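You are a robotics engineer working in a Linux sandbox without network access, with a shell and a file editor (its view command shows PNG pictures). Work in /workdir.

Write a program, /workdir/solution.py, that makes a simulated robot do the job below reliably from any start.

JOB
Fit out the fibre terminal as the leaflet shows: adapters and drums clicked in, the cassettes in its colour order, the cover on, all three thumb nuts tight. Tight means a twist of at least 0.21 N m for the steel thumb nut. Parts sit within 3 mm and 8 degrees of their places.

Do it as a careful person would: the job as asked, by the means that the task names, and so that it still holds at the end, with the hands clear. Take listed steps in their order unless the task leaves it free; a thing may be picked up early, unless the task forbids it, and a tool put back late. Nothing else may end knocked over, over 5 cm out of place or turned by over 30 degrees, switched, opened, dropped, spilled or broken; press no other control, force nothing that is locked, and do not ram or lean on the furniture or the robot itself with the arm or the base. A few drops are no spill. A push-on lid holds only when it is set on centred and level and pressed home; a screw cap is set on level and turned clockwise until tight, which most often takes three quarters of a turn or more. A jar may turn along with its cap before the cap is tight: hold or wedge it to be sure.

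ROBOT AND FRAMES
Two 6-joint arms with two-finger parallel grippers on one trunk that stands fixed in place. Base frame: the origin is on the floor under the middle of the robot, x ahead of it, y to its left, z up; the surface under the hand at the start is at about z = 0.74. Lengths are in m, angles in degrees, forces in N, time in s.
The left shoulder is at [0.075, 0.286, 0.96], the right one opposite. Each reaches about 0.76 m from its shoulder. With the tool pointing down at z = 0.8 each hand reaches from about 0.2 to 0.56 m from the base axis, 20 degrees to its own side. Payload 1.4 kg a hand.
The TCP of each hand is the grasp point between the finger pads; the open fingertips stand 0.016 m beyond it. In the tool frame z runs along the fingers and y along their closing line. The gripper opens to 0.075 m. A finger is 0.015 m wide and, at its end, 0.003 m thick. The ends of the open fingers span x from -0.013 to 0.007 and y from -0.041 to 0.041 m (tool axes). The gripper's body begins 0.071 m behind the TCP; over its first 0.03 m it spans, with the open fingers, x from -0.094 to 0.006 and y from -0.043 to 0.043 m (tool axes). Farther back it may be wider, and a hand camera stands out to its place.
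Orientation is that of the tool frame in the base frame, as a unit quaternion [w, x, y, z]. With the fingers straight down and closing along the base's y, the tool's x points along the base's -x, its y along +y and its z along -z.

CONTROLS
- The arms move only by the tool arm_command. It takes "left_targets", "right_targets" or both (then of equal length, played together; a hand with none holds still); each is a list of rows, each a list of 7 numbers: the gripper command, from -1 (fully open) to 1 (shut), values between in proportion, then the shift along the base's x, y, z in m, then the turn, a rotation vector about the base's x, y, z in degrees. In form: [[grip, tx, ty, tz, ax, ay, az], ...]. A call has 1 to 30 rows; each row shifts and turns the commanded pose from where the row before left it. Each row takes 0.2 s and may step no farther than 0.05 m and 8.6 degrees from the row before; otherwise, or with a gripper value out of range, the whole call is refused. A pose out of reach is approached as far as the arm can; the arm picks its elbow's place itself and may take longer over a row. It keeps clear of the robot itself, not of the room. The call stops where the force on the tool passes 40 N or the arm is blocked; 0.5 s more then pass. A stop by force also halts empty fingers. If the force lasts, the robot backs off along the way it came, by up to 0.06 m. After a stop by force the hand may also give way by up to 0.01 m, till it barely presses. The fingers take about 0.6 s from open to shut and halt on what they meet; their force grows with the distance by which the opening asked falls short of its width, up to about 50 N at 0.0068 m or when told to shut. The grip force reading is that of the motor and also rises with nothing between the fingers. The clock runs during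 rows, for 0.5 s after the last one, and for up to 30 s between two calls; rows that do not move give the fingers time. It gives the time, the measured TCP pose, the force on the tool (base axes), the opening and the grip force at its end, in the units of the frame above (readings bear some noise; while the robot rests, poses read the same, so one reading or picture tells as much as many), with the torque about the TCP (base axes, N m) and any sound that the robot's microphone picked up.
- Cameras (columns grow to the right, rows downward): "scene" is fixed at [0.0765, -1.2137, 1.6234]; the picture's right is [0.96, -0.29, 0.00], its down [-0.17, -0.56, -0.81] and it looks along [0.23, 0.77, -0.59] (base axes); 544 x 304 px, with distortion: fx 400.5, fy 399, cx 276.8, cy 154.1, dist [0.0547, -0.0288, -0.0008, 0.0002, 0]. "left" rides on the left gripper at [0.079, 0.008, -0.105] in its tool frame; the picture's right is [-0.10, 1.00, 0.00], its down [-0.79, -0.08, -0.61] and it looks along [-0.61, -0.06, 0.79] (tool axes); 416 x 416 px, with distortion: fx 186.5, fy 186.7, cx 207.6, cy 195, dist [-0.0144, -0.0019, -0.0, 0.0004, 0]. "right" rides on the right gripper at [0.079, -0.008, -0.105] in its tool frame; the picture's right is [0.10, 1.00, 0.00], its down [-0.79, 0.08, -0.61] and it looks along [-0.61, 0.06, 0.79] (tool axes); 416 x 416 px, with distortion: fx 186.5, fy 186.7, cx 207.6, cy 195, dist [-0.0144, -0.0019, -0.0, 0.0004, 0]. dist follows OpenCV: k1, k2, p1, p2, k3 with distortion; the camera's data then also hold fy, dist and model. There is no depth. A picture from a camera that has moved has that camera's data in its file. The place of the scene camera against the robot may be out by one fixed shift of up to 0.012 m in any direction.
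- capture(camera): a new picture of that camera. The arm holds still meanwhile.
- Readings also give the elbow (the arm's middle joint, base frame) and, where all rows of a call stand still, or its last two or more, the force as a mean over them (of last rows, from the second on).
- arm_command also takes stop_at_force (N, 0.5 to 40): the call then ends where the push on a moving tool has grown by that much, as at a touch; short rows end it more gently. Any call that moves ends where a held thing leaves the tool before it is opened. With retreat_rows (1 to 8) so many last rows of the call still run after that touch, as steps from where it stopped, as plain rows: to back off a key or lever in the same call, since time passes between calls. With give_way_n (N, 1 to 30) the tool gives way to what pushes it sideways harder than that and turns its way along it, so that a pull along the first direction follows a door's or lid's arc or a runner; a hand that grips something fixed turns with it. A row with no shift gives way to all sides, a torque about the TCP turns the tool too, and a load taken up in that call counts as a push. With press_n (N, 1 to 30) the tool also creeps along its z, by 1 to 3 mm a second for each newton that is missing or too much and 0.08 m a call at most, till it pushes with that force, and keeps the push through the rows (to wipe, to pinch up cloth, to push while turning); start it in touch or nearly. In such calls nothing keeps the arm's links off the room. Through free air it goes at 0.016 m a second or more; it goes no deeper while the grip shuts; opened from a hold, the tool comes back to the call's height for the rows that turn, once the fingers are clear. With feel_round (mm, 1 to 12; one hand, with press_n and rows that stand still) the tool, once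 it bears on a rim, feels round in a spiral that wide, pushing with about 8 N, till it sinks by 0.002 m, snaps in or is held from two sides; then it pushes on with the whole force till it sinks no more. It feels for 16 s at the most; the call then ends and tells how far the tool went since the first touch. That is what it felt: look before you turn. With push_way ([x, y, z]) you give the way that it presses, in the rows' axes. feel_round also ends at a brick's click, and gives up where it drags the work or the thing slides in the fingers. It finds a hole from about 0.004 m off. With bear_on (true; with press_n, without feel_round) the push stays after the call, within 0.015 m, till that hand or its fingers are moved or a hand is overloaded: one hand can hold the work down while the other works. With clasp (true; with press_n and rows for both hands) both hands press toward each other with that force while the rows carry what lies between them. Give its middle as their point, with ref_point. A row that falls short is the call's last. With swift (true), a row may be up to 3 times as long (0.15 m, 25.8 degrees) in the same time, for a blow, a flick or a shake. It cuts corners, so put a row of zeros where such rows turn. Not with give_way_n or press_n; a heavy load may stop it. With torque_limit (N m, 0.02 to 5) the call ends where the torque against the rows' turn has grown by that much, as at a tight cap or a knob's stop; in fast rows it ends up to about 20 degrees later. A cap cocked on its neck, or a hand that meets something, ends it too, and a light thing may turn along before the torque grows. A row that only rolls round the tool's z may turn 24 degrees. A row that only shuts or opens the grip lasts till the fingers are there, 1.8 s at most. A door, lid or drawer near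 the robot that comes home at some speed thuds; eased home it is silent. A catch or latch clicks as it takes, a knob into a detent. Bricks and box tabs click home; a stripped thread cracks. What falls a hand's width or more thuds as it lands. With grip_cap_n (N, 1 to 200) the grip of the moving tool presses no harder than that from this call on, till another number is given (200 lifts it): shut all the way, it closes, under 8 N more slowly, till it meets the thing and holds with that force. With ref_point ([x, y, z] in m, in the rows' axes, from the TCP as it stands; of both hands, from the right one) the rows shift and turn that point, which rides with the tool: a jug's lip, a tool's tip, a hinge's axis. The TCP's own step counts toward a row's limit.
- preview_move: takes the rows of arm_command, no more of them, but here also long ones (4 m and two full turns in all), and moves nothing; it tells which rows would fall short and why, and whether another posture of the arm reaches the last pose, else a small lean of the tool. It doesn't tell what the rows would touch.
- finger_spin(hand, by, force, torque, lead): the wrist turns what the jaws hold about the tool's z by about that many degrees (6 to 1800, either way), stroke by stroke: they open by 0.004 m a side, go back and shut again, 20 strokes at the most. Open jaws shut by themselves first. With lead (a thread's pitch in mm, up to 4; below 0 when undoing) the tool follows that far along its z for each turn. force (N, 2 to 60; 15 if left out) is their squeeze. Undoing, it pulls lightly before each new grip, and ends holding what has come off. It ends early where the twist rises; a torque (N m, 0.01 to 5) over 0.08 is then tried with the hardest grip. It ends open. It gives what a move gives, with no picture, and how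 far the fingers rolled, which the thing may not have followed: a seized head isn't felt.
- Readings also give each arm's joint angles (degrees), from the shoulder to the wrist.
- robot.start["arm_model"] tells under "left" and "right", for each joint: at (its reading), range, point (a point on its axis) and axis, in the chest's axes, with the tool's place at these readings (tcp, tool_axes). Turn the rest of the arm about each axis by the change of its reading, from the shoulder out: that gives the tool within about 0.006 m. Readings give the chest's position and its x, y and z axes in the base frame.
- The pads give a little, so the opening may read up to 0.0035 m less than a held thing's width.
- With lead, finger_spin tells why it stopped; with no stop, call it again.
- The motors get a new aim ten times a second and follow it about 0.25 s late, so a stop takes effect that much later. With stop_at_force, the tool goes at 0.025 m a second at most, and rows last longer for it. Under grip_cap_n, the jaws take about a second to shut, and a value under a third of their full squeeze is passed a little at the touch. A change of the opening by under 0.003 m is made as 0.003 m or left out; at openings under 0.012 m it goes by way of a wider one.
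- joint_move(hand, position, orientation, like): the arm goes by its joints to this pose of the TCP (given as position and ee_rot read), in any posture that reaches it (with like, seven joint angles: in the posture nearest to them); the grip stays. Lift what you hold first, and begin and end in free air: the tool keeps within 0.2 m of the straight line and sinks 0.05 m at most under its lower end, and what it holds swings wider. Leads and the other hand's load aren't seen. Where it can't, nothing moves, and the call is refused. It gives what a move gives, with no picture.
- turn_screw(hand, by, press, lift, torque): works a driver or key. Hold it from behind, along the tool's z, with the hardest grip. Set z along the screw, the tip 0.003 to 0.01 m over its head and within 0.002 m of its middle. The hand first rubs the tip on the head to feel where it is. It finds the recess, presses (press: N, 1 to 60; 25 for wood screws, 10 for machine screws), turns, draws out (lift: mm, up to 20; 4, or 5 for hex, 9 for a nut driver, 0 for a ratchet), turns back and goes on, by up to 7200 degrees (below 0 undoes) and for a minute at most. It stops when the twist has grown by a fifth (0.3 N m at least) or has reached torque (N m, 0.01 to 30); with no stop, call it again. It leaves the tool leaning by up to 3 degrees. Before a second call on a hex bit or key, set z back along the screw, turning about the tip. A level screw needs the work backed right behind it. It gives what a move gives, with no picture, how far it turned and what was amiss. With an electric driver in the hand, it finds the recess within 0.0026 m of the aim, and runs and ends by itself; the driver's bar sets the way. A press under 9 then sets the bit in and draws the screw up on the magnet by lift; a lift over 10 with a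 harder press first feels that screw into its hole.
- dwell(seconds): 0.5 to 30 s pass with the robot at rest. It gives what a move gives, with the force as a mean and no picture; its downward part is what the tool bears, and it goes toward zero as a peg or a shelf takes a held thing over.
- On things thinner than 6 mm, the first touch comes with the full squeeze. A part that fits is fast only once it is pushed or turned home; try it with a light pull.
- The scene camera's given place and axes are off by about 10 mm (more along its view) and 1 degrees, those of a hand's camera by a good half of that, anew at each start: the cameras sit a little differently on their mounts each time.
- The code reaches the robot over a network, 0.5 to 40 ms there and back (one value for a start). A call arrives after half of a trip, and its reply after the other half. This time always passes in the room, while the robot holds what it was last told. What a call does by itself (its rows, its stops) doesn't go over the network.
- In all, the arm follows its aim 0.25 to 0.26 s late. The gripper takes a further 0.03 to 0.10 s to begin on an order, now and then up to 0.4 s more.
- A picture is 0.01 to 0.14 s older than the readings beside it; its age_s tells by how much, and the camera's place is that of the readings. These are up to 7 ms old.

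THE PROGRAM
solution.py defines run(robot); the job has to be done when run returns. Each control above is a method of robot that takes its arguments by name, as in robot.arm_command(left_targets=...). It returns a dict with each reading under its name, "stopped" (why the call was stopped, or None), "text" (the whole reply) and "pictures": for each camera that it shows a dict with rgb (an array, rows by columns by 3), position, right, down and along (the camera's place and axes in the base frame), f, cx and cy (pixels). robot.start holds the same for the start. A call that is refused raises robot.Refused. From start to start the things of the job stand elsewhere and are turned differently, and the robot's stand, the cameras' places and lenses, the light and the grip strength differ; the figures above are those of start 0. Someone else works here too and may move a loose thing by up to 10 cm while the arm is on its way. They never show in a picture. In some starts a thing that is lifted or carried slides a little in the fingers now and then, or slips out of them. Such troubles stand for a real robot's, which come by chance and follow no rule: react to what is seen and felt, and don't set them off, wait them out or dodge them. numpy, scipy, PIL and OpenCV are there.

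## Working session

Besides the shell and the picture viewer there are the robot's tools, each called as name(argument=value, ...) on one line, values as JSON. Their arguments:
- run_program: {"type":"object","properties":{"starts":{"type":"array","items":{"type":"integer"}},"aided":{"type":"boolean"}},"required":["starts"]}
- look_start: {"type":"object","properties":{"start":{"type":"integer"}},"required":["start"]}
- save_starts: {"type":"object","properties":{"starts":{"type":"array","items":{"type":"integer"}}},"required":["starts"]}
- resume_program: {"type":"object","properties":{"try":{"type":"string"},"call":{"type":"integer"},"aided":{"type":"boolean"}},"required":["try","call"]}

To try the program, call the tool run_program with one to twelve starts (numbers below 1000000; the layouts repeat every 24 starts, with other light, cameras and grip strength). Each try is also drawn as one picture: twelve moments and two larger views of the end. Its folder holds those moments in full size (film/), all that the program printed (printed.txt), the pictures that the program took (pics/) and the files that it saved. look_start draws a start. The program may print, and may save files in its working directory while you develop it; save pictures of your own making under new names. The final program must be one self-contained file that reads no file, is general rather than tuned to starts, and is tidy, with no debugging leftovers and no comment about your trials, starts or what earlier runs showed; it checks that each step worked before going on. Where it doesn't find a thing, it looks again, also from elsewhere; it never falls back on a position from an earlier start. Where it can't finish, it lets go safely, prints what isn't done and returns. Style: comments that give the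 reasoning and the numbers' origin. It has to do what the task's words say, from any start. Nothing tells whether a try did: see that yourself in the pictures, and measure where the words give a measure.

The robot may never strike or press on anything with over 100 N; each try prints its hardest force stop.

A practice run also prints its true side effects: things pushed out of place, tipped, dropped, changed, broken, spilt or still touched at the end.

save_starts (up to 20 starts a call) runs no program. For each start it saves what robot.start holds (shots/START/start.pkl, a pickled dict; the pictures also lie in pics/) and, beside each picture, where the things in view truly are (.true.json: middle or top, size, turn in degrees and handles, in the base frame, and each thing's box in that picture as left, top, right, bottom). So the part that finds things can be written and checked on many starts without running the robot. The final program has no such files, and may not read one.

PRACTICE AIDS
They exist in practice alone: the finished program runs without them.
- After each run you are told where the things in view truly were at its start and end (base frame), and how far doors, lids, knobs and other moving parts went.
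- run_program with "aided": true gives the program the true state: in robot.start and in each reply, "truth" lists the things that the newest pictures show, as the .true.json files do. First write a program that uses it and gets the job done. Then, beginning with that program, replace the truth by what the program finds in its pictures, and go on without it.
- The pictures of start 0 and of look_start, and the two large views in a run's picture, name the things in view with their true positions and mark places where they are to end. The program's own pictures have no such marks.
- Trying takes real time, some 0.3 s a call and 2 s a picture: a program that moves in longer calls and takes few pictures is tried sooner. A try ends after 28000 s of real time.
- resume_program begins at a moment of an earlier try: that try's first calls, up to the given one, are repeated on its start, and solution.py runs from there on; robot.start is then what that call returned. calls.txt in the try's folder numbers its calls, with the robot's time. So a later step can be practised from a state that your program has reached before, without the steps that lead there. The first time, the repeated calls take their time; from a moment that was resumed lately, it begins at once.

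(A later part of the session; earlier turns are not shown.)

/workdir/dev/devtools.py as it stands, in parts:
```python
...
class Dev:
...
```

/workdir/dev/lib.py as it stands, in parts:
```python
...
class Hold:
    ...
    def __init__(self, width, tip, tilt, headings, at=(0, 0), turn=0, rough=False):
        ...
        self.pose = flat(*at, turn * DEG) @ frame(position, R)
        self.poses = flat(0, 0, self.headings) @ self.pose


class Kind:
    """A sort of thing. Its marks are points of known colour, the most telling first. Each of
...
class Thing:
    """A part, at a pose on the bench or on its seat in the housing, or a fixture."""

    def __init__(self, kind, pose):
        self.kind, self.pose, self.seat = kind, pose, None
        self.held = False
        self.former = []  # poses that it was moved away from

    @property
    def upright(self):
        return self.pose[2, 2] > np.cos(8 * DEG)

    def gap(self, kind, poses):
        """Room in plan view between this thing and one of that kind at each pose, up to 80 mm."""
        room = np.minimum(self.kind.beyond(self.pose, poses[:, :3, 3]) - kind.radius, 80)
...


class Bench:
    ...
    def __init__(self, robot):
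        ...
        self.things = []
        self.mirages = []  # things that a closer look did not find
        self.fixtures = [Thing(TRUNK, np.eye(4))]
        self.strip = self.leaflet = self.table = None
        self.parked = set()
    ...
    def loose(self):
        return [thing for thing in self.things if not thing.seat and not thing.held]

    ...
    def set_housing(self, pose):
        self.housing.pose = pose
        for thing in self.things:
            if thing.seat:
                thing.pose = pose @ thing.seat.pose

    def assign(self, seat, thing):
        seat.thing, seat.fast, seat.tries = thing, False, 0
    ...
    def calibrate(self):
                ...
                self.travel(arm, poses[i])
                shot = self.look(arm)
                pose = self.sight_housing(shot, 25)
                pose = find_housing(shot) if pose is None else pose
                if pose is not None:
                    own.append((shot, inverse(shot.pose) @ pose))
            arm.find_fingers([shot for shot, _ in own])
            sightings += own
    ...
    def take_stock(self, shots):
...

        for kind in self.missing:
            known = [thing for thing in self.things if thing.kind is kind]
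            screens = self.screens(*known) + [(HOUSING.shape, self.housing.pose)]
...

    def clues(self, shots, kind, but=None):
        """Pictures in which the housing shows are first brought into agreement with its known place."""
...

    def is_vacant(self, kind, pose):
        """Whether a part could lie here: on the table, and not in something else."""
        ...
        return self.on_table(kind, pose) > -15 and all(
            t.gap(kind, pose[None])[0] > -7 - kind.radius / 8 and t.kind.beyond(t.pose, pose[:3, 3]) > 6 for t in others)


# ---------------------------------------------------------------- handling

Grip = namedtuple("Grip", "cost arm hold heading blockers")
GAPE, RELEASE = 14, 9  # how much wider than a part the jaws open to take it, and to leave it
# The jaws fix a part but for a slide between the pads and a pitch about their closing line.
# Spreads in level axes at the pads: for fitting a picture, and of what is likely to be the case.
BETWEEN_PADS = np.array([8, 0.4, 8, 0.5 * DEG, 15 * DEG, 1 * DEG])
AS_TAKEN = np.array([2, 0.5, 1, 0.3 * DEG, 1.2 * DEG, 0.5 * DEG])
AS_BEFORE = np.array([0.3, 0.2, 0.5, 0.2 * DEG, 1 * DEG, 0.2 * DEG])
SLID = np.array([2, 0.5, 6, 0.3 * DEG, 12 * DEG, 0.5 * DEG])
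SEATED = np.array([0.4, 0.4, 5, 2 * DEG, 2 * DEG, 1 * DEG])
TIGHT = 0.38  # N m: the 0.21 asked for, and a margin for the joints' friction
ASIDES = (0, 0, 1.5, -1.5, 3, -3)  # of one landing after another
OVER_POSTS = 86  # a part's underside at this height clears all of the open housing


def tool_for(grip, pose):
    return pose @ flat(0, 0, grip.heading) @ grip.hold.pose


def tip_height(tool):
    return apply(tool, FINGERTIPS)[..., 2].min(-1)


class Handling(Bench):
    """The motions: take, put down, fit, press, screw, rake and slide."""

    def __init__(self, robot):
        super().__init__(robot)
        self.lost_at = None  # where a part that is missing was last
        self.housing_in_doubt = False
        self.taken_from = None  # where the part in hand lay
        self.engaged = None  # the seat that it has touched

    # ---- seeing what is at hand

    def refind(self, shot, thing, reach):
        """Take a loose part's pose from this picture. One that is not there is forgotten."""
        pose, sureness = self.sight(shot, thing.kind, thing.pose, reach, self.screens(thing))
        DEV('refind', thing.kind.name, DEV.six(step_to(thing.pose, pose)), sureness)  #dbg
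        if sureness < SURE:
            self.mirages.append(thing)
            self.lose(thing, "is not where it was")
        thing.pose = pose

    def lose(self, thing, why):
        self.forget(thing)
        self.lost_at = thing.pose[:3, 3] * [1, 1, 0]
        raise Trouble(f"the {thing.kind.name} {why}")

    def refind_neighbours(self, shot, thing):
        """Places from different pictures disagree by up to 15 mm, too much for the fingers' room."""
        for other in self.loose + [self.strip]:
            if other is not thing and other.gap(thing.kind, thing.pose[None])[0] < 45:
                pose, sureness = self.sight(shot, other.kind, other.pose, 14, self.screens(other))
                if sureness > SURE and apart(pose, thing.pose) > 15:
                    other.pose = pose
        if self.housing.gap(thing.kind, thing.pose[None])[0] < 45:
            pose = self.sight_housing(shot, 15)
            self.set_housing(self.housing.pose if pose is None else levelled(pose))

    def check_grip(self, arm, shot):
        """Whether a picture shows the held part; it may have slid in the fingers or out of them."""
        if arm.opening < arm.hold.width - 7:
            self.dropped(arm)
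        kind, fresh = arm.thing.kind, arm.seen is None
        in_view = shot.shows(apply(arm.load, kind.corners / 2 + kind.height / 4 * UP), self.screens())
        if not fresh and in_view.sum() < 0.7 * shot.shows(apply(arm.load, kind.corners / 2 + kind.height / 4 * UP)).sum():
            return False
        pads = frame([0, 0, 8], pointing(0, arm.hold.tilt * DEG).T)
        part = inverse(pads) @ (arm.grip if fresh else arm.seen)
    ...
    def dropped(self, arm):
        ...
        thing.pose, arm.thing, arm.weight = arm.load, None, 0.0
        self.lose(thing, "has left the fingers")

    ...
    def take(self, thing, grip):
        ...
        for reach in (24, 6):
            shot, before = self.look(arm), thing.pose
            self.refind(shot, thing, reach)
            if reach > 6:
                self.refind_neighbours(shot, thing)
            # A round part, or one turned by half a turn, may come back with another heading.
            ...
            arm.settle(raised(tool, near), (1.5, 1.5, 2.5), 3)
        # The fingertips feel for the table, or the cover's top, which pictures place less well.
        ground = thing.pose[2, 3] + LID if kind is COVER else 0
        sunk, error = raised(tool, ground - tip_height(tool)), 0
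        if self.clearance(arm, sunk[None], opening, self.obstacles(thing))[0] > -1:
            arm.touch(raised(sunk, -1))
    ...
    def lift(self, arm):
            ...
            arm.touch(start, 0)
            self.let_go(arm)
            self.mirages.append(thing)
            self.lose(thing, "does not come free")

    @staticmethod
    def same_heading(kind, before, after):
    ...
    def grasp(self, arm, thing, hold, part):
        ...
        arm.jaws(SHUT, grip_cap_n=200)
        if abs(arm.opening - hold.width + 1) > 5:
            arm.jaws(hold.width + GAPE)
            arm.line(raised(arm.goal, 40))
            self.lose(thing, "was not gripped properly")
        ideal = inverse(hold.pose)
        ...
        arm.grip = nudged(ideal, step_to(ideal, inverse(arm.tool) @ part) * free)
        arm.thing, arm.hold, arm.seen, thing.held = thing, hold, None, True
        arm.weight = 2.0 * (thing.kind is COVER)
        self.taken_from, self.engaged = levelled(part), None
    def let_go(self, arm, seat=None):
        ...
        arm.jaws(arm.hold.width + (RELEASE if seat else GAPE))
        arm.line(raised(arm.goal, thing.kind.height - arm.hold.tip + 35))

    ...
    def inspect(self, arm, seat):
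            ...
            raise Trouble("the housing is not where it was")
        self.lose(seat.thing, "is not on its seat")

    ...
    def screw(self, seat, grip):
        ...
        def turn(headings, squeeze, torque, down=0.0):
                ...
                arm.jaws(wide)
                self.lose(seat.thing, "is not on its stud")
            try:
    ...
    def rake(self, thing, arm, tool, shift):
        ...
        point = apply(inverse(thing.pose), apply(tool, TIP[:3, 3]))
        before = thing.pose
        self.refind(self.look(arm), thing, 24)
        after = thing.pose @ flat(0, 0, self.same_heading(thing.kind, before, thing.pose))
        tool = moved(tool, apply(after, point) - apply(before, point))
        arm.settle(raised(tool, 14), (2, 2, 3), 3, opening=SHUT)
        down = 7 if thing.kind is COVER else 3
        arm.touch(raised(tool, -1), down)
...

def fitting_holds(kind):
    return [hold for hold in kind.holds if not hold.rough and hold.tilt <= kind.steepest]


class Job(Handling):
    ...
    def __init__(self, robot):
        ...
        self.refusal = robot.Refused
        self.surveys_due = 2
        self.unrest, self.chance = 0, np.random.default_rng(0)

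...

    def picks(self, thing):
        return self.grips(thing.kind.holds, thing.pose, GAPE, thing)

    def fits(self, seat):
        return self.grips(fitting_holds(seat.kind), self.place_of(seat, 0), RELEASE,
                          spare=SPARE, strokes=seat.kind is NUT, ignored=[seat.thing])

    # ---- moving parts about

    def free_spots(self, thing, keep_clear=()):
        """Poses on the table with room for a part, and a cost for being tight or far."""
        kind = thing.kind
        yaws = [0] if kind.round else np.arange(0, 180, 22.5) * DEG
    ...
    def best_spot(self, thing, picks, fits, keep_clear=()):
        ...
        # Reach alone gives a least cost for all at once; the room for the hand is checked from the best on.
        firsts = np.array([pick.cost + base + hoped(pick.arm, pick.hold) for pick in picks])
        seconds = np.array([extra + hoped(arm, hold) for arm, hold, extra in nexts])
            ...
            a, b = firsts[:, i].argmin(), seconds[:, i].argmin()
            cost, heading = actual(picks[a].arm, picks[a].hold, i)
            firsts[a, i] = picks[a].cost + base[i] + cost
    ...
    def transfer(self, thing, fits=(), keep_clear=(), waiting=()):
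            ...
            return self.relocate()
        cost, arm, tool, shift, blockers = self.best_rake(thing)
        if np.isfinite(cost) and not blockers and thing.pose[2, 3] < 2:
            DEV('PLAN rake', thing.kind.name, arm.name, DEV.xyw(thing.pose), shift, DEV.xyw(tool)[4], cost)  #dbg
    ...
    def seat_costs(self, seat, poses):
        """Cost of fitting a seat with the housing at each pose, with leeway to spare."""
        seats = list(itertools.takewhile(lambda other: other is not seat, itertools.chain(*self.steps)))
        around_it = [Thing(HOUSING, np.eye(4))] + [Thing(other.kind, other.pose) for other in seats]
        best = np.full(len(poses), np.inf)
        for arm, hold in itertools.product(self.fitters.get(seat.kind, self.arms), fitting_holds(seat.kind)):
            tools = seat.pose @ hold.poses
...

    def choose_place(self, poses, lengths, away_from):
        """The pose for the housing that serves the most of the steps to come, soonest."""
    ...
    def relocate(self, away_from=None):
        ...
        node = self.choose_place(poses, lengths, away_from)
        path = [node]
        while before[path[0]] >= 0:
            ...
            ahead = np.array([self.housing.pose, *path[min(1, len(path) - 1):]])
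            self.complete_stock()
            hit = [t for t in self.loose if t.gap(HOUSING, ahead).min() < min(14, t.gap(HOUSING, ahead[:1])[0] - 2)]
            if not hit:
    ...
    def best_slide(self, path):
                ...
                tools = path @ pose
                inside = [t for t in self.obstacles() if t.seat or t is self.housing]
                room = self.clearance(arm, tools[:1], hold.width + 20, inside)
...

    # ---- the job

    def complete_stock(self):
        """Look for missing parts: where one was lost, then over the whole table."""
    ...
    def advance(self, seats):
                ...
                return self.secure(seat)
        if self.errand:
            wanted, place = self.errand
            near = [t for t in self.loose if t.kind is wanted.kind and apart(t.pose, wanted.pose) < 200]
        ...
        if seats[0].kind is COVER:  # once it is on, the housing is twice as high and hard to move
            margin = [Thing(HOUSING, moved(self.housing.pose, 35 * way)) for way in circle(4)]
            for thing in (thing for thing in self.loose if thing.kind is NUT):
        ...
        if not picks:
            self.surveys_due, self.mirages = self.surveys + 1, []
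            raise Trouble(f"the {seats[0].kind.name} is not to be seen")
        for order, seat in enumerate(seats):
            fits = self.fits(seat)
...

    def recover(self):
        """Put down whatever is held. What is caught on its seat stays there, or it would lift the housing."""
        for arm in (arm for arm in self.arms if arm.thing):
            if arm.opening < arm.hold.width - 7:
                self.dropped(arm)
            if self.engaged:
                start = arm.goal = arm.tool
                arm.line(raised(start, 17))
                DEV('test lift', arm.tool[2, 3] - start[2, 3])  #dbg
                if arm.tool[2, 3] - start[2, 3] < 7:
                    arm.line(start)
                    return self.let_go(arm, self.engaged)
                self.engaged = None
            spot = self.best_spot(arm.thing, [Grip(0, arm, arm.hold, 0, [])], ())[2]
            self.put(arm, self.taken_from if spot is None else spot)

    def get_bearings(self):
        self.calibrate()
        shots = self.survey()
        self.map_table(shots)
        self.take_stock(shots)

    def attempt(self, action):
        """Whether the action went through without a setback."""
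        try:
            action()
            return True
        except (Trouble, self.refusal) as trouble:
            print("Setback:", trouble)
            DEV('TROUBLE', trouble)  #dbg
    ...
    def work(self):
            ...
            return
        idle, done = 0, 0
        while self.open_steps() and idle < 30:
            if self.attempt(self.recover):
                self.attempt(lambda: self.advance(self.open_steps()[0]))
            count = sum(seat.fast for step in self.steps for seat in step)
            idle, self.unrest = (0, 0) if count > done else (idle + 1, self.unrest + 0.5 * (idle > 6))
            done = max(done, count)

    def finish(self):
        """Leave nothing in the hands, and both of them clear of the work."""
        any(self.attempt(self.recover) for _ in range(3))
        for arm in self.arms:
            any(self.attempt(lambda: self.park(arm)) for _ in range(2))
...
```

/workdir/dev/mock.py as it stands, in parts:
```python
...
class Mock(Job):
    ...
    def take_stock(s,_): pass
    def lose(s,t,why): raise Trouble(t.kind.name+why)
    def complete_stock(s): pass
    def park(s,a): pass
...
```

View /workdir/v/a.png

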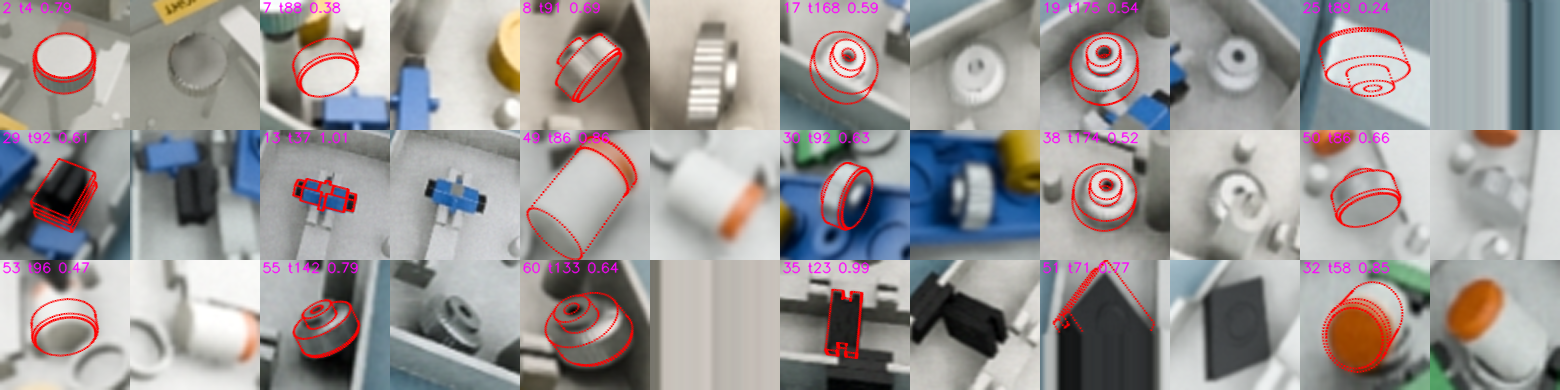

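```bash
cd /workdir/dev; export OMP_NUM_THREADS=1
cat > /tmp/e.py <<'E'
from ed import *
# ---------------- things that lie askew
sub('''    """A part, at a pose on the bench or on its seat in the housing, or a fixture."""
''','''    """A part, at a pose on the bench or on its seat in the housing, or a fixture.

    The pose of a fallen part is an upright stand-in with the same middle and top.
    """
''')
sub('''        self.former = []  # poses that it was moved away from

    @property
    def upright(self):
        return self.pose[2, 2] > np.cos(8 * DEG)
''','''        self.former = []  # poses that it was moved away from
        self.lie = None  # of a fallen part: its true pose in the stand-in's axes
        self.aboard = False  # whether it has fallen into the housing

    @property
    def fallen(self):
        return self.lie is not None
''')
sub('''        self.mirages = []  # things that a closer look did not find
''','''        self.mirages = []  # things that a closer look did not find
        self.tumbled = set()  # kinds of which the missing part may lie any way up
''')
sub('''if not thing.seat and not thing.held]''','''if not (thing.seat or thing.held or thing.aboard)]''')
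sub('''        self.housing.pose = pose
        for thing in self.things:
            if thing.seat:
                thing.pose = pose @ thing.seat.pose
''','''        for thing in self.things:
            if thing.seat or thing.aboard:
                thing.pose = pose @ (thing.seat.pose if thing.seat else inverse(self.housing.pose) @ thing.pose)
        self.housing.pose = pose
''')
sub('''        for kind in self.missing:
            known =''','''        # Upside down, a small part has much the same colours, so it is left to a closer search.
        for kind in (kind for kind in self.missing if kind not in self.tumbled or kind.radius > 40):
            known =''')
cut('''    def clues(self, shots''','''    def is_vacant''','@@')
sub('@@','')
sub('''t.kind.beyond(t.pose, pose[:3, 3]) > 6 for t in others)
''','''t.kind.beyond(t.pose, pose[:3, 3]) > 6 for t in others)

    # ---- fallen parts

    def clues(self, shots, kind, but=None):
        """The first picture that shows the housing places it, and the others are brought into agreement."""
        sightings = [(shot, self.sight_housing(shot, 15)) for shot in shots if shot.shows(self.housing.pose[None, :3, 3])[0]]
        for i, (shot, pose) in enumerate(sighting for sighting in sightings if sighting[1] is not None):
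            self.set_housing(self.housing.pose if i else levelled(pose))
            shot.pose, shot.tool = self.housing.pose @ inverse(pose) @ [shot.pose, shot.tool]
        return [Clues(shot, kind, self.obstacles(but)) for shot in shots]

    def suspects(self, clues, place, reach, count):
        """Points within reach of a place where a fallen part may be, the likeliest first."""
        kind = clues[0].kind
        points = np.transpose(mesh(span(reach, 4), span(reach, 4), (8, 16, 26, 38, 52, 68, 84))) + place
        points = points[(points[:, :2] > self.table[0]).all(1) & (points[:, :2] < self.table[1]).all(1)]
        points = points[(points[:, 2] < 20) | (HOUSING.beyond(self.housing.pose, points) < 8)]
        points = points[LEAFLET.beyond(self.leaflet.pose, points) > -20]
        votes, views = np.sum([clue.votes(points) for clue in clues], 0)
        scores, found = votes / (views + 1) - points[:, 2] / 1500, []
        for mirage in (thing for thing in self.mirages if thing.kind is kind and thing.fallen):
            scores[apart(frame(points), mirage.pose) < 15] *= 0.6
        while len(found) < count and scores.max(initial=0) > 0.1:
            found.append(points[scores.argmax()])
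            DEV('suspect', found[-1], scores.max())  #dbg
            scores[np.linalg.norm((points - found[-1]) * [1, 1, 0.4], axis=1) < 8 + kind.radius] = 0
        return found

    def hunt(self, kind, place, shots):
        """The pose of a fallen part in pictures of a place from three sides, or None.

        Steel hardly stands out from the housing, but round parts are quick to try at many places.
        True finds are more than 0.5 sure in the two better pictures, chance fits less.
        """
        clues = self.clues(shots, kind)
        points = self.suspects(clues, place, 140, 14 if kind.round else 3)
        if not points:
            return None
        pose = best_lie(clues, points, all_attitudes(kind), max(6, 0.4 * kind.radius), self.housing.pose)
        DEV('lie', kind.name, DEV.xyw(pose), [round(float(clue.sureness(pose)), 2) for clue in clues])  #dbg
        return pose if np.mean(sorted(clue.sureness(pose) for clue in clues)[1:]) > 0.5 else None

    def sight_fallen(self, shot, thing, reach):
        """Like sight, for the stand-in of a fallen part."""
        clue, = self.clues([shot], thing.kind, thing)
        lie, offsets = thing.pose @ thing.lie, span(reach - 4, 10)
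        middle = apply(lie, thing.kind.middle)
        pose = best_lie([clue], middle + patch(offsets, offsets, 0), [lie[:3, :3]], 6, self.housing.pose)
        return moved(thing.pose, apply(pose, thing.kind.middle) - middle), clue.sureness(pose) + 0.12
''')
# ---------------- holds
sub('''        self.poses = flat(0, 0, self.headings) @ self.pose
''','''        self.poses = flat(0, 0, self.headings) @ self.pose
        self.slack = 5  # by which the shut jaws may miss the width
        self.release = self  # the hold as which the part is put down again
''')
# ---------------- handling
sub('''        self.lost_at = None  # where a part that is missing was last
''','''        self.lost = None  # the part that has just gone missing
''')
sub('''        pose, sureness = self.sight(shot, thing.kind, thing.pose, reach, self.screens(thing))
        DEV('refind\'''','''        if thing.fallen:
            pose, sureness = self.sight_fallen(shot, thing, reach)
        else:
            pose, sureness = self.sight(shot, thing.kind, thing.pose, reach, self.screens(thing))
        DEV('refind\'''')
sub('''        if sureness < SURE:
            self.mirages.append(thing)
            self.lose(thing, "is not where it was")
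        thing.pose = pose

    def lose(self, thing, why):
        self.forget(thing)
        self.lost_at = thing.pose[:3, 3] * [1, 1, 0]
        raise''','''        if sureness < SURE:
            self.disbelieve(thing, "is not where it was")
        thing.pose = pose

    def disbelieve(self, thing, why):
        self.mirages.append(thing)
        self.lose(thing, why)

    def lose_sight(self, thing, tumbled=False):
        self.forget(thing)
        self.lost = thing
        if tumbled or thing.fallen:
            self.tumbled.add(thing.kind)

    def lose(self, thing, why, tumbled=False):
        self.lose_sight(thing, tumbled)
        raise''')
sub('''            self.mirages.append(thing)
            self.lose(thing, "does not come free")''','''            self.disbelieve(thing, "does not come free")''')
sub('''            self.mirages.append(thing)
            self.lose(thing, "is out of reach")''','''            self.disbelieve(thing, "is out of reach")''')
sub('''            self.lose(thing, "was not gripped properly")''','''            self.disbelieve(thing, "was not gripped properly")''')
sub('''"has left the fingers")''','''"has left the fingers", tumbled=True)''')
sub('''"is not on its seat")''','''"is not on its seat", tumbled=True)''')
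sub('''"is not on its stud")''','''"is not on its stud", tumbled=True)''')
sub('''            if other is not thing and other.gap(''','''            if other is not thing and not other.fallen and other.gap(''')
sub('''            self.set_housing(self.housing.pose if pose is None else levelled(pose))
''','''            self.set_housing(self.housing.pose if pose is None else levelled(pose))
        if thing.kind is NUT and not thing.fallen and STRIP.beyond(self.strip.pose, thing.pose[:3, 3]) < 3:
            self.disbelieve(thing, "is only a screw of the strip")
''')
sub('''        """Whether a picture shows the held part; it may have slid in the fingers or out of them."""
        if arm.opening < arm.hold.width - 7:
            self.dropped(arm)
''','''        """Measure the held part, which may have slid in the fingers or out of them.
        False if the picture should show it and does not."""
        if arm.opening < arm.hold.width - 7:
            self.dropped(arm)
''')
sub('''        in_view = shot.shows(apply(arm.load, kind.corners / 2 + kind.height / 4 * UP), self.screens())
        if not fresh and in_view.sum() < 0.7 * shot.shows(apply(arm.load, kind.corners / 2 + kind.height / 4 * UP)).sum():
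            return False
''','''        core = apply(arm.load, kind.corners / 2 + kind.height / 4 * UP)
        if arm.thing.fallen or (not fresh and shot.shows(core, self.screens()).sum() < 0.7 * shot.shows(core).sum()):
            return True
''')
sub('''        shot = self.look(arm)
        self.check_grip(arm, shot)
        self.check_housing(shot, reach, [(arm.thing.kind.shape, arm.load)])
        DEV.truly(self, arm)  #dbg
        return shot
''','''        shot = self.look(arm)
        if not self.check_grip(arm, shot):
            raise Trouble(f"the {arm.thing.kind.name} does not sit well in the fingers")
        self.check_housing(shot, reach, [(arm.thing.kind.shape, arm.load)])
        DEV.truly(self, arm)  #dbg
''')
sub('''        # The fingertips feel for the table, or the cover's top, which pictures place less well.
        ground = thing.pose[2, 3] + LID if kind is COVER else 0
        sunk, error = raised(tool, ground - tip_height(tool)), 0
        if self.clearance(''','''        # The fingertips feel for the table, or the cover's top, which pictures place less well.
        ground = thing.pose[2, 3] + LID if kind is COVER else FLOOR * thing.aboard
        sunk, error = raised(tool, ground - tip_height(tool)), 0
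        if tip_height(tool) < ground + 25 and self.clearance(''')
sub('''        if abs(arm.opening - hold.width + 1) > 5:
            arm.jaws(hold.width + GAPE)''','''        if abs(arm.opening - hold.width + 1) > hold.slack:
            arm.jaws(hold.width + GAPE)''')
sub('''        arm.thing, arm.hold, arm.seen, thing.held = thing, hold, None, True
''','''        if thing.fallen:
            hold.release.width, arm.grip = arm.opening + 1, inverse(hold.release.pose)
        arm.thing, arm.hold, arm.seen, thing.held, thing.aboard = thing, hold.release, None, True, False
''')
sub('''        arm.line(raised(arm.goal, thing.kind.height - arm.hold.tip + 35))''','''        arm.line(raised(arm.goal, max(thing.kind.height - arm.hold.tip, 0) + 35))''')
sub('''        self.let_go(arm)
        self.refind(self.look(arm), thing, 12)
''','''        self.let_go(arm)
        if thing.fallen:
            return self.lose_sight(thing)
        self.refind(self.look(arm), thing, 12)
''')
sub('''        before = thing.pose
        self.refind(self.look(arm), thing, 24)
''','''        shot, before = self.look(arm), thing.pose
        self.refind(shot, thing, 24)
        self.refind_neighbours(shot, thing)
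''')
sub('''        arm.settle(raised(tool, 14), (2, 2, 3), 3, opening=SHUT)
''','''        if self.clearance(arm, raised(tool, 4)[None], SHUT, self.obstacles(thing))[0] < -2:
            raise Trouble(f"the {thing.kind.name} cannot be drawn as planned")
        arm.settle(raised(tool, 14), (2, 2, 3), 3, opening=SHUT)
''')
sub('''        self.forget(thing)
        self.lost_at = thing.pose[:3, 3] + shift
''','''        thing.pose = moved(thing.pose, shift)
        self.lose_sight(thing)
''')
# ---------------- planning
sub('''def fitting_holds(kind):
    return [hold for hold in kind.holds if not hold.rough and hold.tilt <= kind.steepest]
''','''def pinches(thing, mount):
    """Holds on a fallen part, each with a cost. All have the jaws nearly square to two of its faces.

    The part is let go at another tilt, which turns it towards upright; from there it has
    to right itself, or be taken again. The less it leans and the less it falls, the better.
    """
    kind, R = thing.kind, thing.lie[:3, :3]
    body = (kind.skin[0] - kind.middle) @ R.T
    centre = apply(thing.lie, kind.middle)[2]
    floor = FLOOR * thing.aboard - thing.pose[2, 3]
    tilts = np.arange(-63, 50, 7)
    turns = pointing(0, tilts * DEG)
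    tips = (FINGERTIPS @ turns.transpose(0, 2, 1))[..., 2].min(1)
    hand = hand_points(WIDEST, mount)
    hand = hand[hand[:, 2] < 0]
    least = tips - ((hand @ turns.transpose(0, 2, 1))[..., 2] - 4 - 0.04 * np.linalg.norm(hand - TIP[:3, 3], axis=1)).min(1)
    for heading in range(0, 360, 10):
        across = rot(2, heading * DEG)[:, 1]
        faces = abs(across @ R)
        skew = np.arccos(min(max(np.hypot(*faces[:2]), faces[2]) if kind.round else faces.max(), 1)) / DEG
        width = np.ptp(body @ across) + 1
        if skew > 22 or width > 64:
            continue
        for tilt, depth in itertools.product((-24, -12, 0, 12, 24, 36, 46), (7, 1)):
            hold = Hold(width, max(centre - depth, floor + 0.5), tilt, [heading])
            hold.slack = np.clip(width - 6, 4, 11)
            part = inverse(hold.poses[0]) @ thing.lie
            lean = np.arccos(np.clip(turns[:, 2] @ part[:3, 2], -1, 1)) / DEG
            hang = np.maximum(tips - (apply(part, kind.skin[0]) @ turns[:, 2].T).min(0), 0)
            costs = lean / 12 + np.maximum(least - hang, 0) / 12 + abs(tilts - 8) / 40
            i = costs.argmin()
            hold.release = Hold(width, max(least[i], hang[i]) + 2, tilts[i], kind.holds[0].headings / DEG)
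            yield hold, costs[i] + skew / 8 + (depth < 5)
''')
sub('''        self.surveys_due = 2
''','''        self.leniency = defaultdict(int)  # degrees of tilt beyond a kind's steepest, where nothing else helps
        self.searches = 0
''')
sub('''    def picks(self, thing):
        return self.grips(thing.kind.holds, thing.pose, GAPE, thing)

    def fits(self, seat):
        return self.grips(fitting_holds(seat.kind),''','''    def picks(self, thing):
        if not thing.fallen:
            return self.grips(thing.kind.holds, thing.pose, GAPE, thing)
        costs = dict(pinches(thing, self.arms[0].mount))
        picks = [grip._replace(cost=grip.cost / 2 + costs[grip.hold]) for grip in self.grips(costs, thing.pose, GAPE, thing)]
        return sorted(picks, key=lambda grip: grip.cost)[:4]

    def fitting_holds(self, kind):
        return [hold for hold in kind.holds if not hold.rough and hold.tilt <= kind.steepest + self.leniency[kind]]

    def fits(self, seat):
        return self.grips(self.fitting_holds(seat.kind),''')
sub('''self.arms), fitting_holds(seat.kind)):''','''self.arms), self.fitting_holds(seat.kind)):''')
sub('''hoped(pick.arm, pick.hold) for pick in picks])''','''hoped(pick.arm, pick.hold.release) for pick in picks])''')
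sub('''actual(picks[a].arm, picks[a].hold, i)''','''actual(picks[a].arm, picks[a].hold.release, i)''')
sub('''        cost, arm, tool, shift, blockers = self.best_rake(thing)
        if np.isfinite(cost) and not blockers and thing.pose[2, 3] < 2:''','''        if thing.aboard:  # the housing is brought to where a capsule could be fitted at that place
            x, y, _ = (inverse(self.housing.pose) @ thing.pose)[:3, 3]
            return self.relocate(steps=[[Seat("fallen part", CAPSULE, x, y, RIM, RIM)]])
        cost, arm, tool, shift, blockers = self.best_rake(thing)
        if np.isfinite(cost) and not blockers and (thing.fallen or thing.pose[2, 3] < 2):''')
sub('''        seats = list(itertools.takewhile(lambda other: other is not seat, itertools.chain(*self.steps)))
        around_it''','''        seats = list(itertools.chain(*self.steps))
        seats = seats[:seats.index(seat)] if seat in seats else []
        around_it''')
cut('''    def choose_place(''','''        path = [node]''','''    def choose_place(self, poses, lengths, away_from, steps):
        """The pose for the housing that serves the most of the steps to come, soonest."""
        nodes = np.argsort(lengths)[:np.isfinite(lengths).sum()]
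        nodes = np.r_[nodes[:6000], nodes[6000::5]]
        if away_from:
            room = np.min([thing.gap(HOUSING, poses[nodes]) for thing in away_from], 0)
            nodes = nodes[room > np.clip(room[0] + 40, 30, 75)]
        for old in self.housing.former:
            nodes = nodes[misplaced(poses[nodes], old) > 18]
        if len(steps) > 1 and steps[-2][0].kind is COVER:  # with the cover on, the walls cannot be held
            steps = steps[:-2] + [steps[-2] + steps[-1]]
        scores, alive = self.varied(lengths[nodes] / 80), np.arange(len(nodes))
        for n, step in enumerate(steps):
            if not len(alive):
                break
            costs = np.array([self.seat_costs(seat, poses[nodes[alive]]) for seat in step])
            served = np.isfinite(costs).all(0)
            if n == 0 and not away_from:
                in_part = np.isfinite(costs).any(0) & (step[0].kind is not COVER)
                scores[alive] += np.where(served, 0, np.where(in_part, 10, np.inf))
            alive = alive[served]
            scores[alive] += costs[:, served].mean(0) / 4 - 2
        scores[alive] -= 4
        if not np.isfinite(scores).any():
            self.fitters.clear()
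            for kind in {seat.kind for seat in steps[0] if not away_from}:
                self.leniency[kind] += 7
            raise Trouble("there is no better place for the housing")
        DEV('PLAN place', DEV.xyw(self.housing.pose), '->', DEV.xyw(poses[nodes[scores.argmin()]]), lengths[nodes[scores.argmin()]], 'all' * (scores.argmin() in alive), len(nodes))  #dbg
        return nodes[scores.argmin()]

    def relocate(self, away_from=None, steps=None):
        """Slide the housing to a better place, clearing the way and changing grips as needed."""
        self.housing.former.append(self.housing.pose)
        poses, lengths, before = self.housing_paths()
        node = self.choose_place(poses, lengths, away_from, steps or self.open_steps())
''')
sub('''            self.complete_stock()
            hit = [t''','''            self.find_lost()
            hit = [t''')
sub('''if t.seat or t is self.housing]''','''if t.seat or t.aboard or t is self.housing]''')
cut('''    # ---- the job

    def complete_stock''','''        if self.errand:
            wanted''','''    # ---- missing parts

    def find_lost(self):
        if self.housing_in_doubt:
            self.seek_housing(self.nearest_arm(self.housing.pose[:3, 3]))
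            self.housing_in_doubt = False
        if self.lost:
            thing, self.lost = self.lost, None
            self.look_for(thing.kind, thing.pose[:3, 3] * [1, 1, 0])

    def look_for(self, kind, place):
        """Look round a place for a part, standing or else fallen."""
        arm, shots, known = self.nearest_arm(place), [], sum(t.kind is kind for t in self.things)
        for turn in (0, 60, -60):
            shots.append(self.look_at(arm, place, 245, turn))
            self.take_stock(shots[-1:])
            if sum(t.kind is kind for t in self.things) > known:
                return self.tumbled.discard(kind)
        pose = None if kind is COVER else self.hunt(kind, place, shots)
        if pose is not None:
            self.enter(kind, pose)

    def enter(self, kind, pose):
        """Take note of a part that has been found after a fall. It may have fallen onto its seat."""
        thing, middle = Thing(kind, levelled(pose)), apply(pose, kind.middle)
        self.things.append(thing)
        self.tumbled.discard(kind)
        upright = pose[2, 2] > np.cos(15 * DEG)
        for seat in self.open_steps()[0]:
            x, y, z = apply(inverse(self.place_of(seat, 0)), middle) - kind.middle
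            square = kind.round or abs(wrapped(yaw_of(pose) - yaw_of(self.housing.pose), np.pi)) < 8 * DEG
            if seat.kind is kind and not seat.thing and upright and square and np.hypot(x, y) < 3.5 and z < seat.depth + 4:
                return self.assign(seat, thing)
        thing.aboard = bool(HOUSING.beyond(self.housing.pose, middle) < 0)
        if thing.aboard or not upright:
            thing.pose = flat(*middle[:2], yaw_of(pose), apply(pose, kind.skin[0])[:, 2].max() - kind.height)
            thing.lie = inverse(thing.pose) @ pose

    def search(self, kind):
        """Look over the whole table for a part, and closer where something odd shows.
        After each third search in vain the housing is moved, as it may hide the part."""
        shots, known = self.survey(), len(self.things)
        self.take_stock(shots)
        if len(self.things) == known and kind is not COVER:
            for point in self.suspects(self.clues(shots, kind), np.r_[np.mean(self.table, 0), 0], 640, 4):
                if len(self.things) == known:
                    self.look_for(kind, point * [1, 1, 0])
        if len(self.things) == known:
            self.searches += 1
            if self.searches % 3 == 0:
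                self.mirages = []
                rear = apply(self.housing.pose, HOUSING.corners)[:, 0].max()
                self.relocate(away_from=[Thing(NUT, flat(rear, self.housing.pose[1, 3]))])
            raise Trouble(f"the {kind.name} is not to be seen")

    # ---- the job

    def advance(self, seats):
        """One action for these seats, which may be fitted in any order."""
        self.find_lost()
        for thing in self.things:
            if thing.fallen:
                return self.transfer(thing)
        for seat in seats:
            if seat.thing:
                return self.secure(seat)
''')
sub('''            margin = [Thing(HOUSING, moved''','''            if NUT in self.missing:
                return self.search(NUT)
            margin = [Thing(HOUSING, moved''')
sub('''            self.surveys_due, self.mirages = self.surveys + 1, []
            raise Trouble(f"the {seats[0].kind.name} is not to be seen")
''','''            return self.search(seats[0].kind)
''')
cut('''    def recover(self):''','''    def attempt(self''','''    def recover(self):
        """Put down whatever is held. What is caught stays where it is, or it would lift the housing."""
        for arm in (arm for arm in self.arms if arm.thing):
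            if arm.opening < arm.hold.width - 7:
                self.dropped(arm)
            thing, seat, self.engaged = arm.thing, self.engaged, None
            if arm.load[2, 3] < OVER_POSTS - 10:
                start = arm.goal = arm.tool
                with contextlib.suppress(Stopped):
                    arm.line(raised(start, 17))
                DEV('test lift', arm.tool[2, 3] - start[2, 3])  #dbg
                if arm.tool[2, 3] - start[2, 3] < 7:
                    arm.line(start)
                    self.let_go(arm, seat)
                    return None if seat else self.lose_sight(thing, tumbled=True)
            spot = self.best_spot(thing, [Grip(0, arm, arm.hold, 0, [])], ())[2]
            self.put(arm, self.taken_from if spot is None else spot)

    def get_bearings(self):
        """Map the table and all that is loose on it, with a second round if something is missing."""
        self.seek_housing(self.nearest_arm(self.housing.pose[:3, 3])) if self.table else self.calibrate()
        shots = self.survey()
        self.things = [thing for thing in self.things if thing not in self.loose or thing.fallen]
        self.map_table(shots)
        self.take_stock(shots)
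        if self.missing:
            self.take_stock(self.survey())

''')
cut('''        idle, done = 0, 0
''','''    def finish''','''        idle, done = 0, 0
        while self.open_steps() and idle < 30:
            if self.attempt(self.recover):
                # When nothing has worked for long, the map itself may be wrong.
                stale = idle in (12, 22) and self.unrest > 8
                self.attempt(self.get_bearings if stale else lambda: self.advance(self.open_steps()[0]))
            count = sum(seat.fast for step in self.steps for seat in step)
            idle, self.unrest = idle + 1, self.unrest + 0.5 * (idle > 6)
            if count > done:
                idle, done, self.unrest, self.housing.former = 0, count, 0, []

''')
E
PYTHONPATH=. python /tmp/e.py; ../build; grep -n "lost_at\|complete_stock\|surveys_due\|\.upright" ../src/*; sed -i 's/def complete_stock(s): pass/def find_lost(s): pass/; s/def lose(s,t,why)/def lose(s,t,why,tumbled=0)/' mock.py; python - <<'E'
import cv2
im=cv2.imread('/workdir/shots/18/pics/000_scene.png'); cv2.imwrite('/workdir/v/a.png',cv2.resize(im[20:260,90:500],None,fx=3,fy=3,interpolation=cv2.INTER_CUBIC))
E
(timeout 500 python mock.py 7 9 12 > m1.out 2>&1 &) ; timeout 500 python mock.py 1 2 13 17 23 18 > m2.out 2>&1; cat m1.out m2.out
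```

```text
Traceback (most recent call last):
  File "/workdir/dev/lib.py", line 2825, in attempt
    action()
    ~~~~~~^^
  File "/workdir/dev/lib.py", line 2814, in get_bearings
    self.seek_housing(self.nearest_arm(self.housing.pose[:3, 3])) if self.table else self.calibrate()
    ~~~~~~~~~~~~~~~~~^^^^^^^^^^^^^^^^^^^^^^^^^^^^^^^^^^^^^^^^^^^^
  File "/workdir/dev/lib.py", line 1467, in seek_housing
    shot = self.look_at(arm, self.housing.pose[:3, 3] + [dx, dy, 0], 360, turn * arm.side)
  File "/workdir/dev/lib.py", line 1431, in look_at
    self.travel(arm, best, None if arm.thing else WIDEST)
    ~~~~~~~~~~~^^^^^^^^^^^^^^^^^^^^^^^^^^^^^^^^^^^^^^^^^^
  File "/workdir/dev/lib.py", line 1404, in travel
    arm.cross(goal, CROSSING, fence, opening)
    ~~~~~~~~~^^^^^^^^^^^^^^^^^^^^^^^^^^^^^^^^
  File "/workdir/dev/lib.py", line 1214, in cross
    self.play([self.aim_for(pose) for pose in up[1:] + across + down + [goal]], opening)
    ~~~~~~~~~^^^^^^^^^^^^^^^^^^^^^^^^^^^^^^^^^^^^^^^^^^^^^^^^^^^^^^^^^^^^^^^^^^^^^^^^^^^
  File "/workdir/dev/lib.py", line 1173, in play
    self.take_in(self.robot.arm_command(**targets, **options))
                 ^^^^^^^^^^^^^^^^^^^^^^
AttributeError: type object 'Rb' has no attribute 'arm_command'

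Traceback (most recent call last):
  File "/workdir/dev/lib.py", line 2825, in attempt
    action()
    ~~~~~~^^
  File "/workdir/dev/lib.py", line 2814, in get_bearings
    self.seek_housing(self.nearest_arm(self.housing.pose[:3, 3])) if self.table else self.calibrate()
    ~~~~~~~~~~~~~~~~~^^^^^^^^^^^^^^^^^^^^^^^^^^^^^^^^^^^^^^^^^^^^
  File "/workdir/dev/lib.py", line 1467, in seek_housing
    shot = self.look_at(arm, self.housing.pose[:3, 3] + [dx, dy, 0], 360, turn * arm.side)
  File "/workdir/dev/lib.py", line 1431, in look_at
    self.travel(arm, best, None if arm.thing else WIDEST)
    ~~~~~~~~~~~^^^^^^^^^^^^^^^^^^^^^^^^^^^^^^^^^^^^^^^^^^
  File "/workdir/dev/lib.py", line 1404, in travel
    arm.cross(goal, CROSSING, fence, opening)
    ~~~~~~~~~^^^^^^^^^^^^^^^^^^^^^^^^^^^^^^^^
  File "/workdir/dev/lib.py", line 1214, in cross
    self.play([self.aim_for(pose) for pose in up[1:] + across + down + [goal]], opening)
    ~~~~~~~~~^^^^^^^^^^^^^^^^^^^^^^^^^^^^^^^^^^^^^^^^^^^^^^^^^^^^^^^^^^^^^^^^^^^^^^^^^^^
  File "/workdir/dev/lib.py", line 1173, in play
    self.take_in(self.robot.arm_command(**targets, **options))
                 ^^^^^^^^^^^^^^^^^^^^^^
AttributeError: type object 'Rb' has no attribute 'arm_command'
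```

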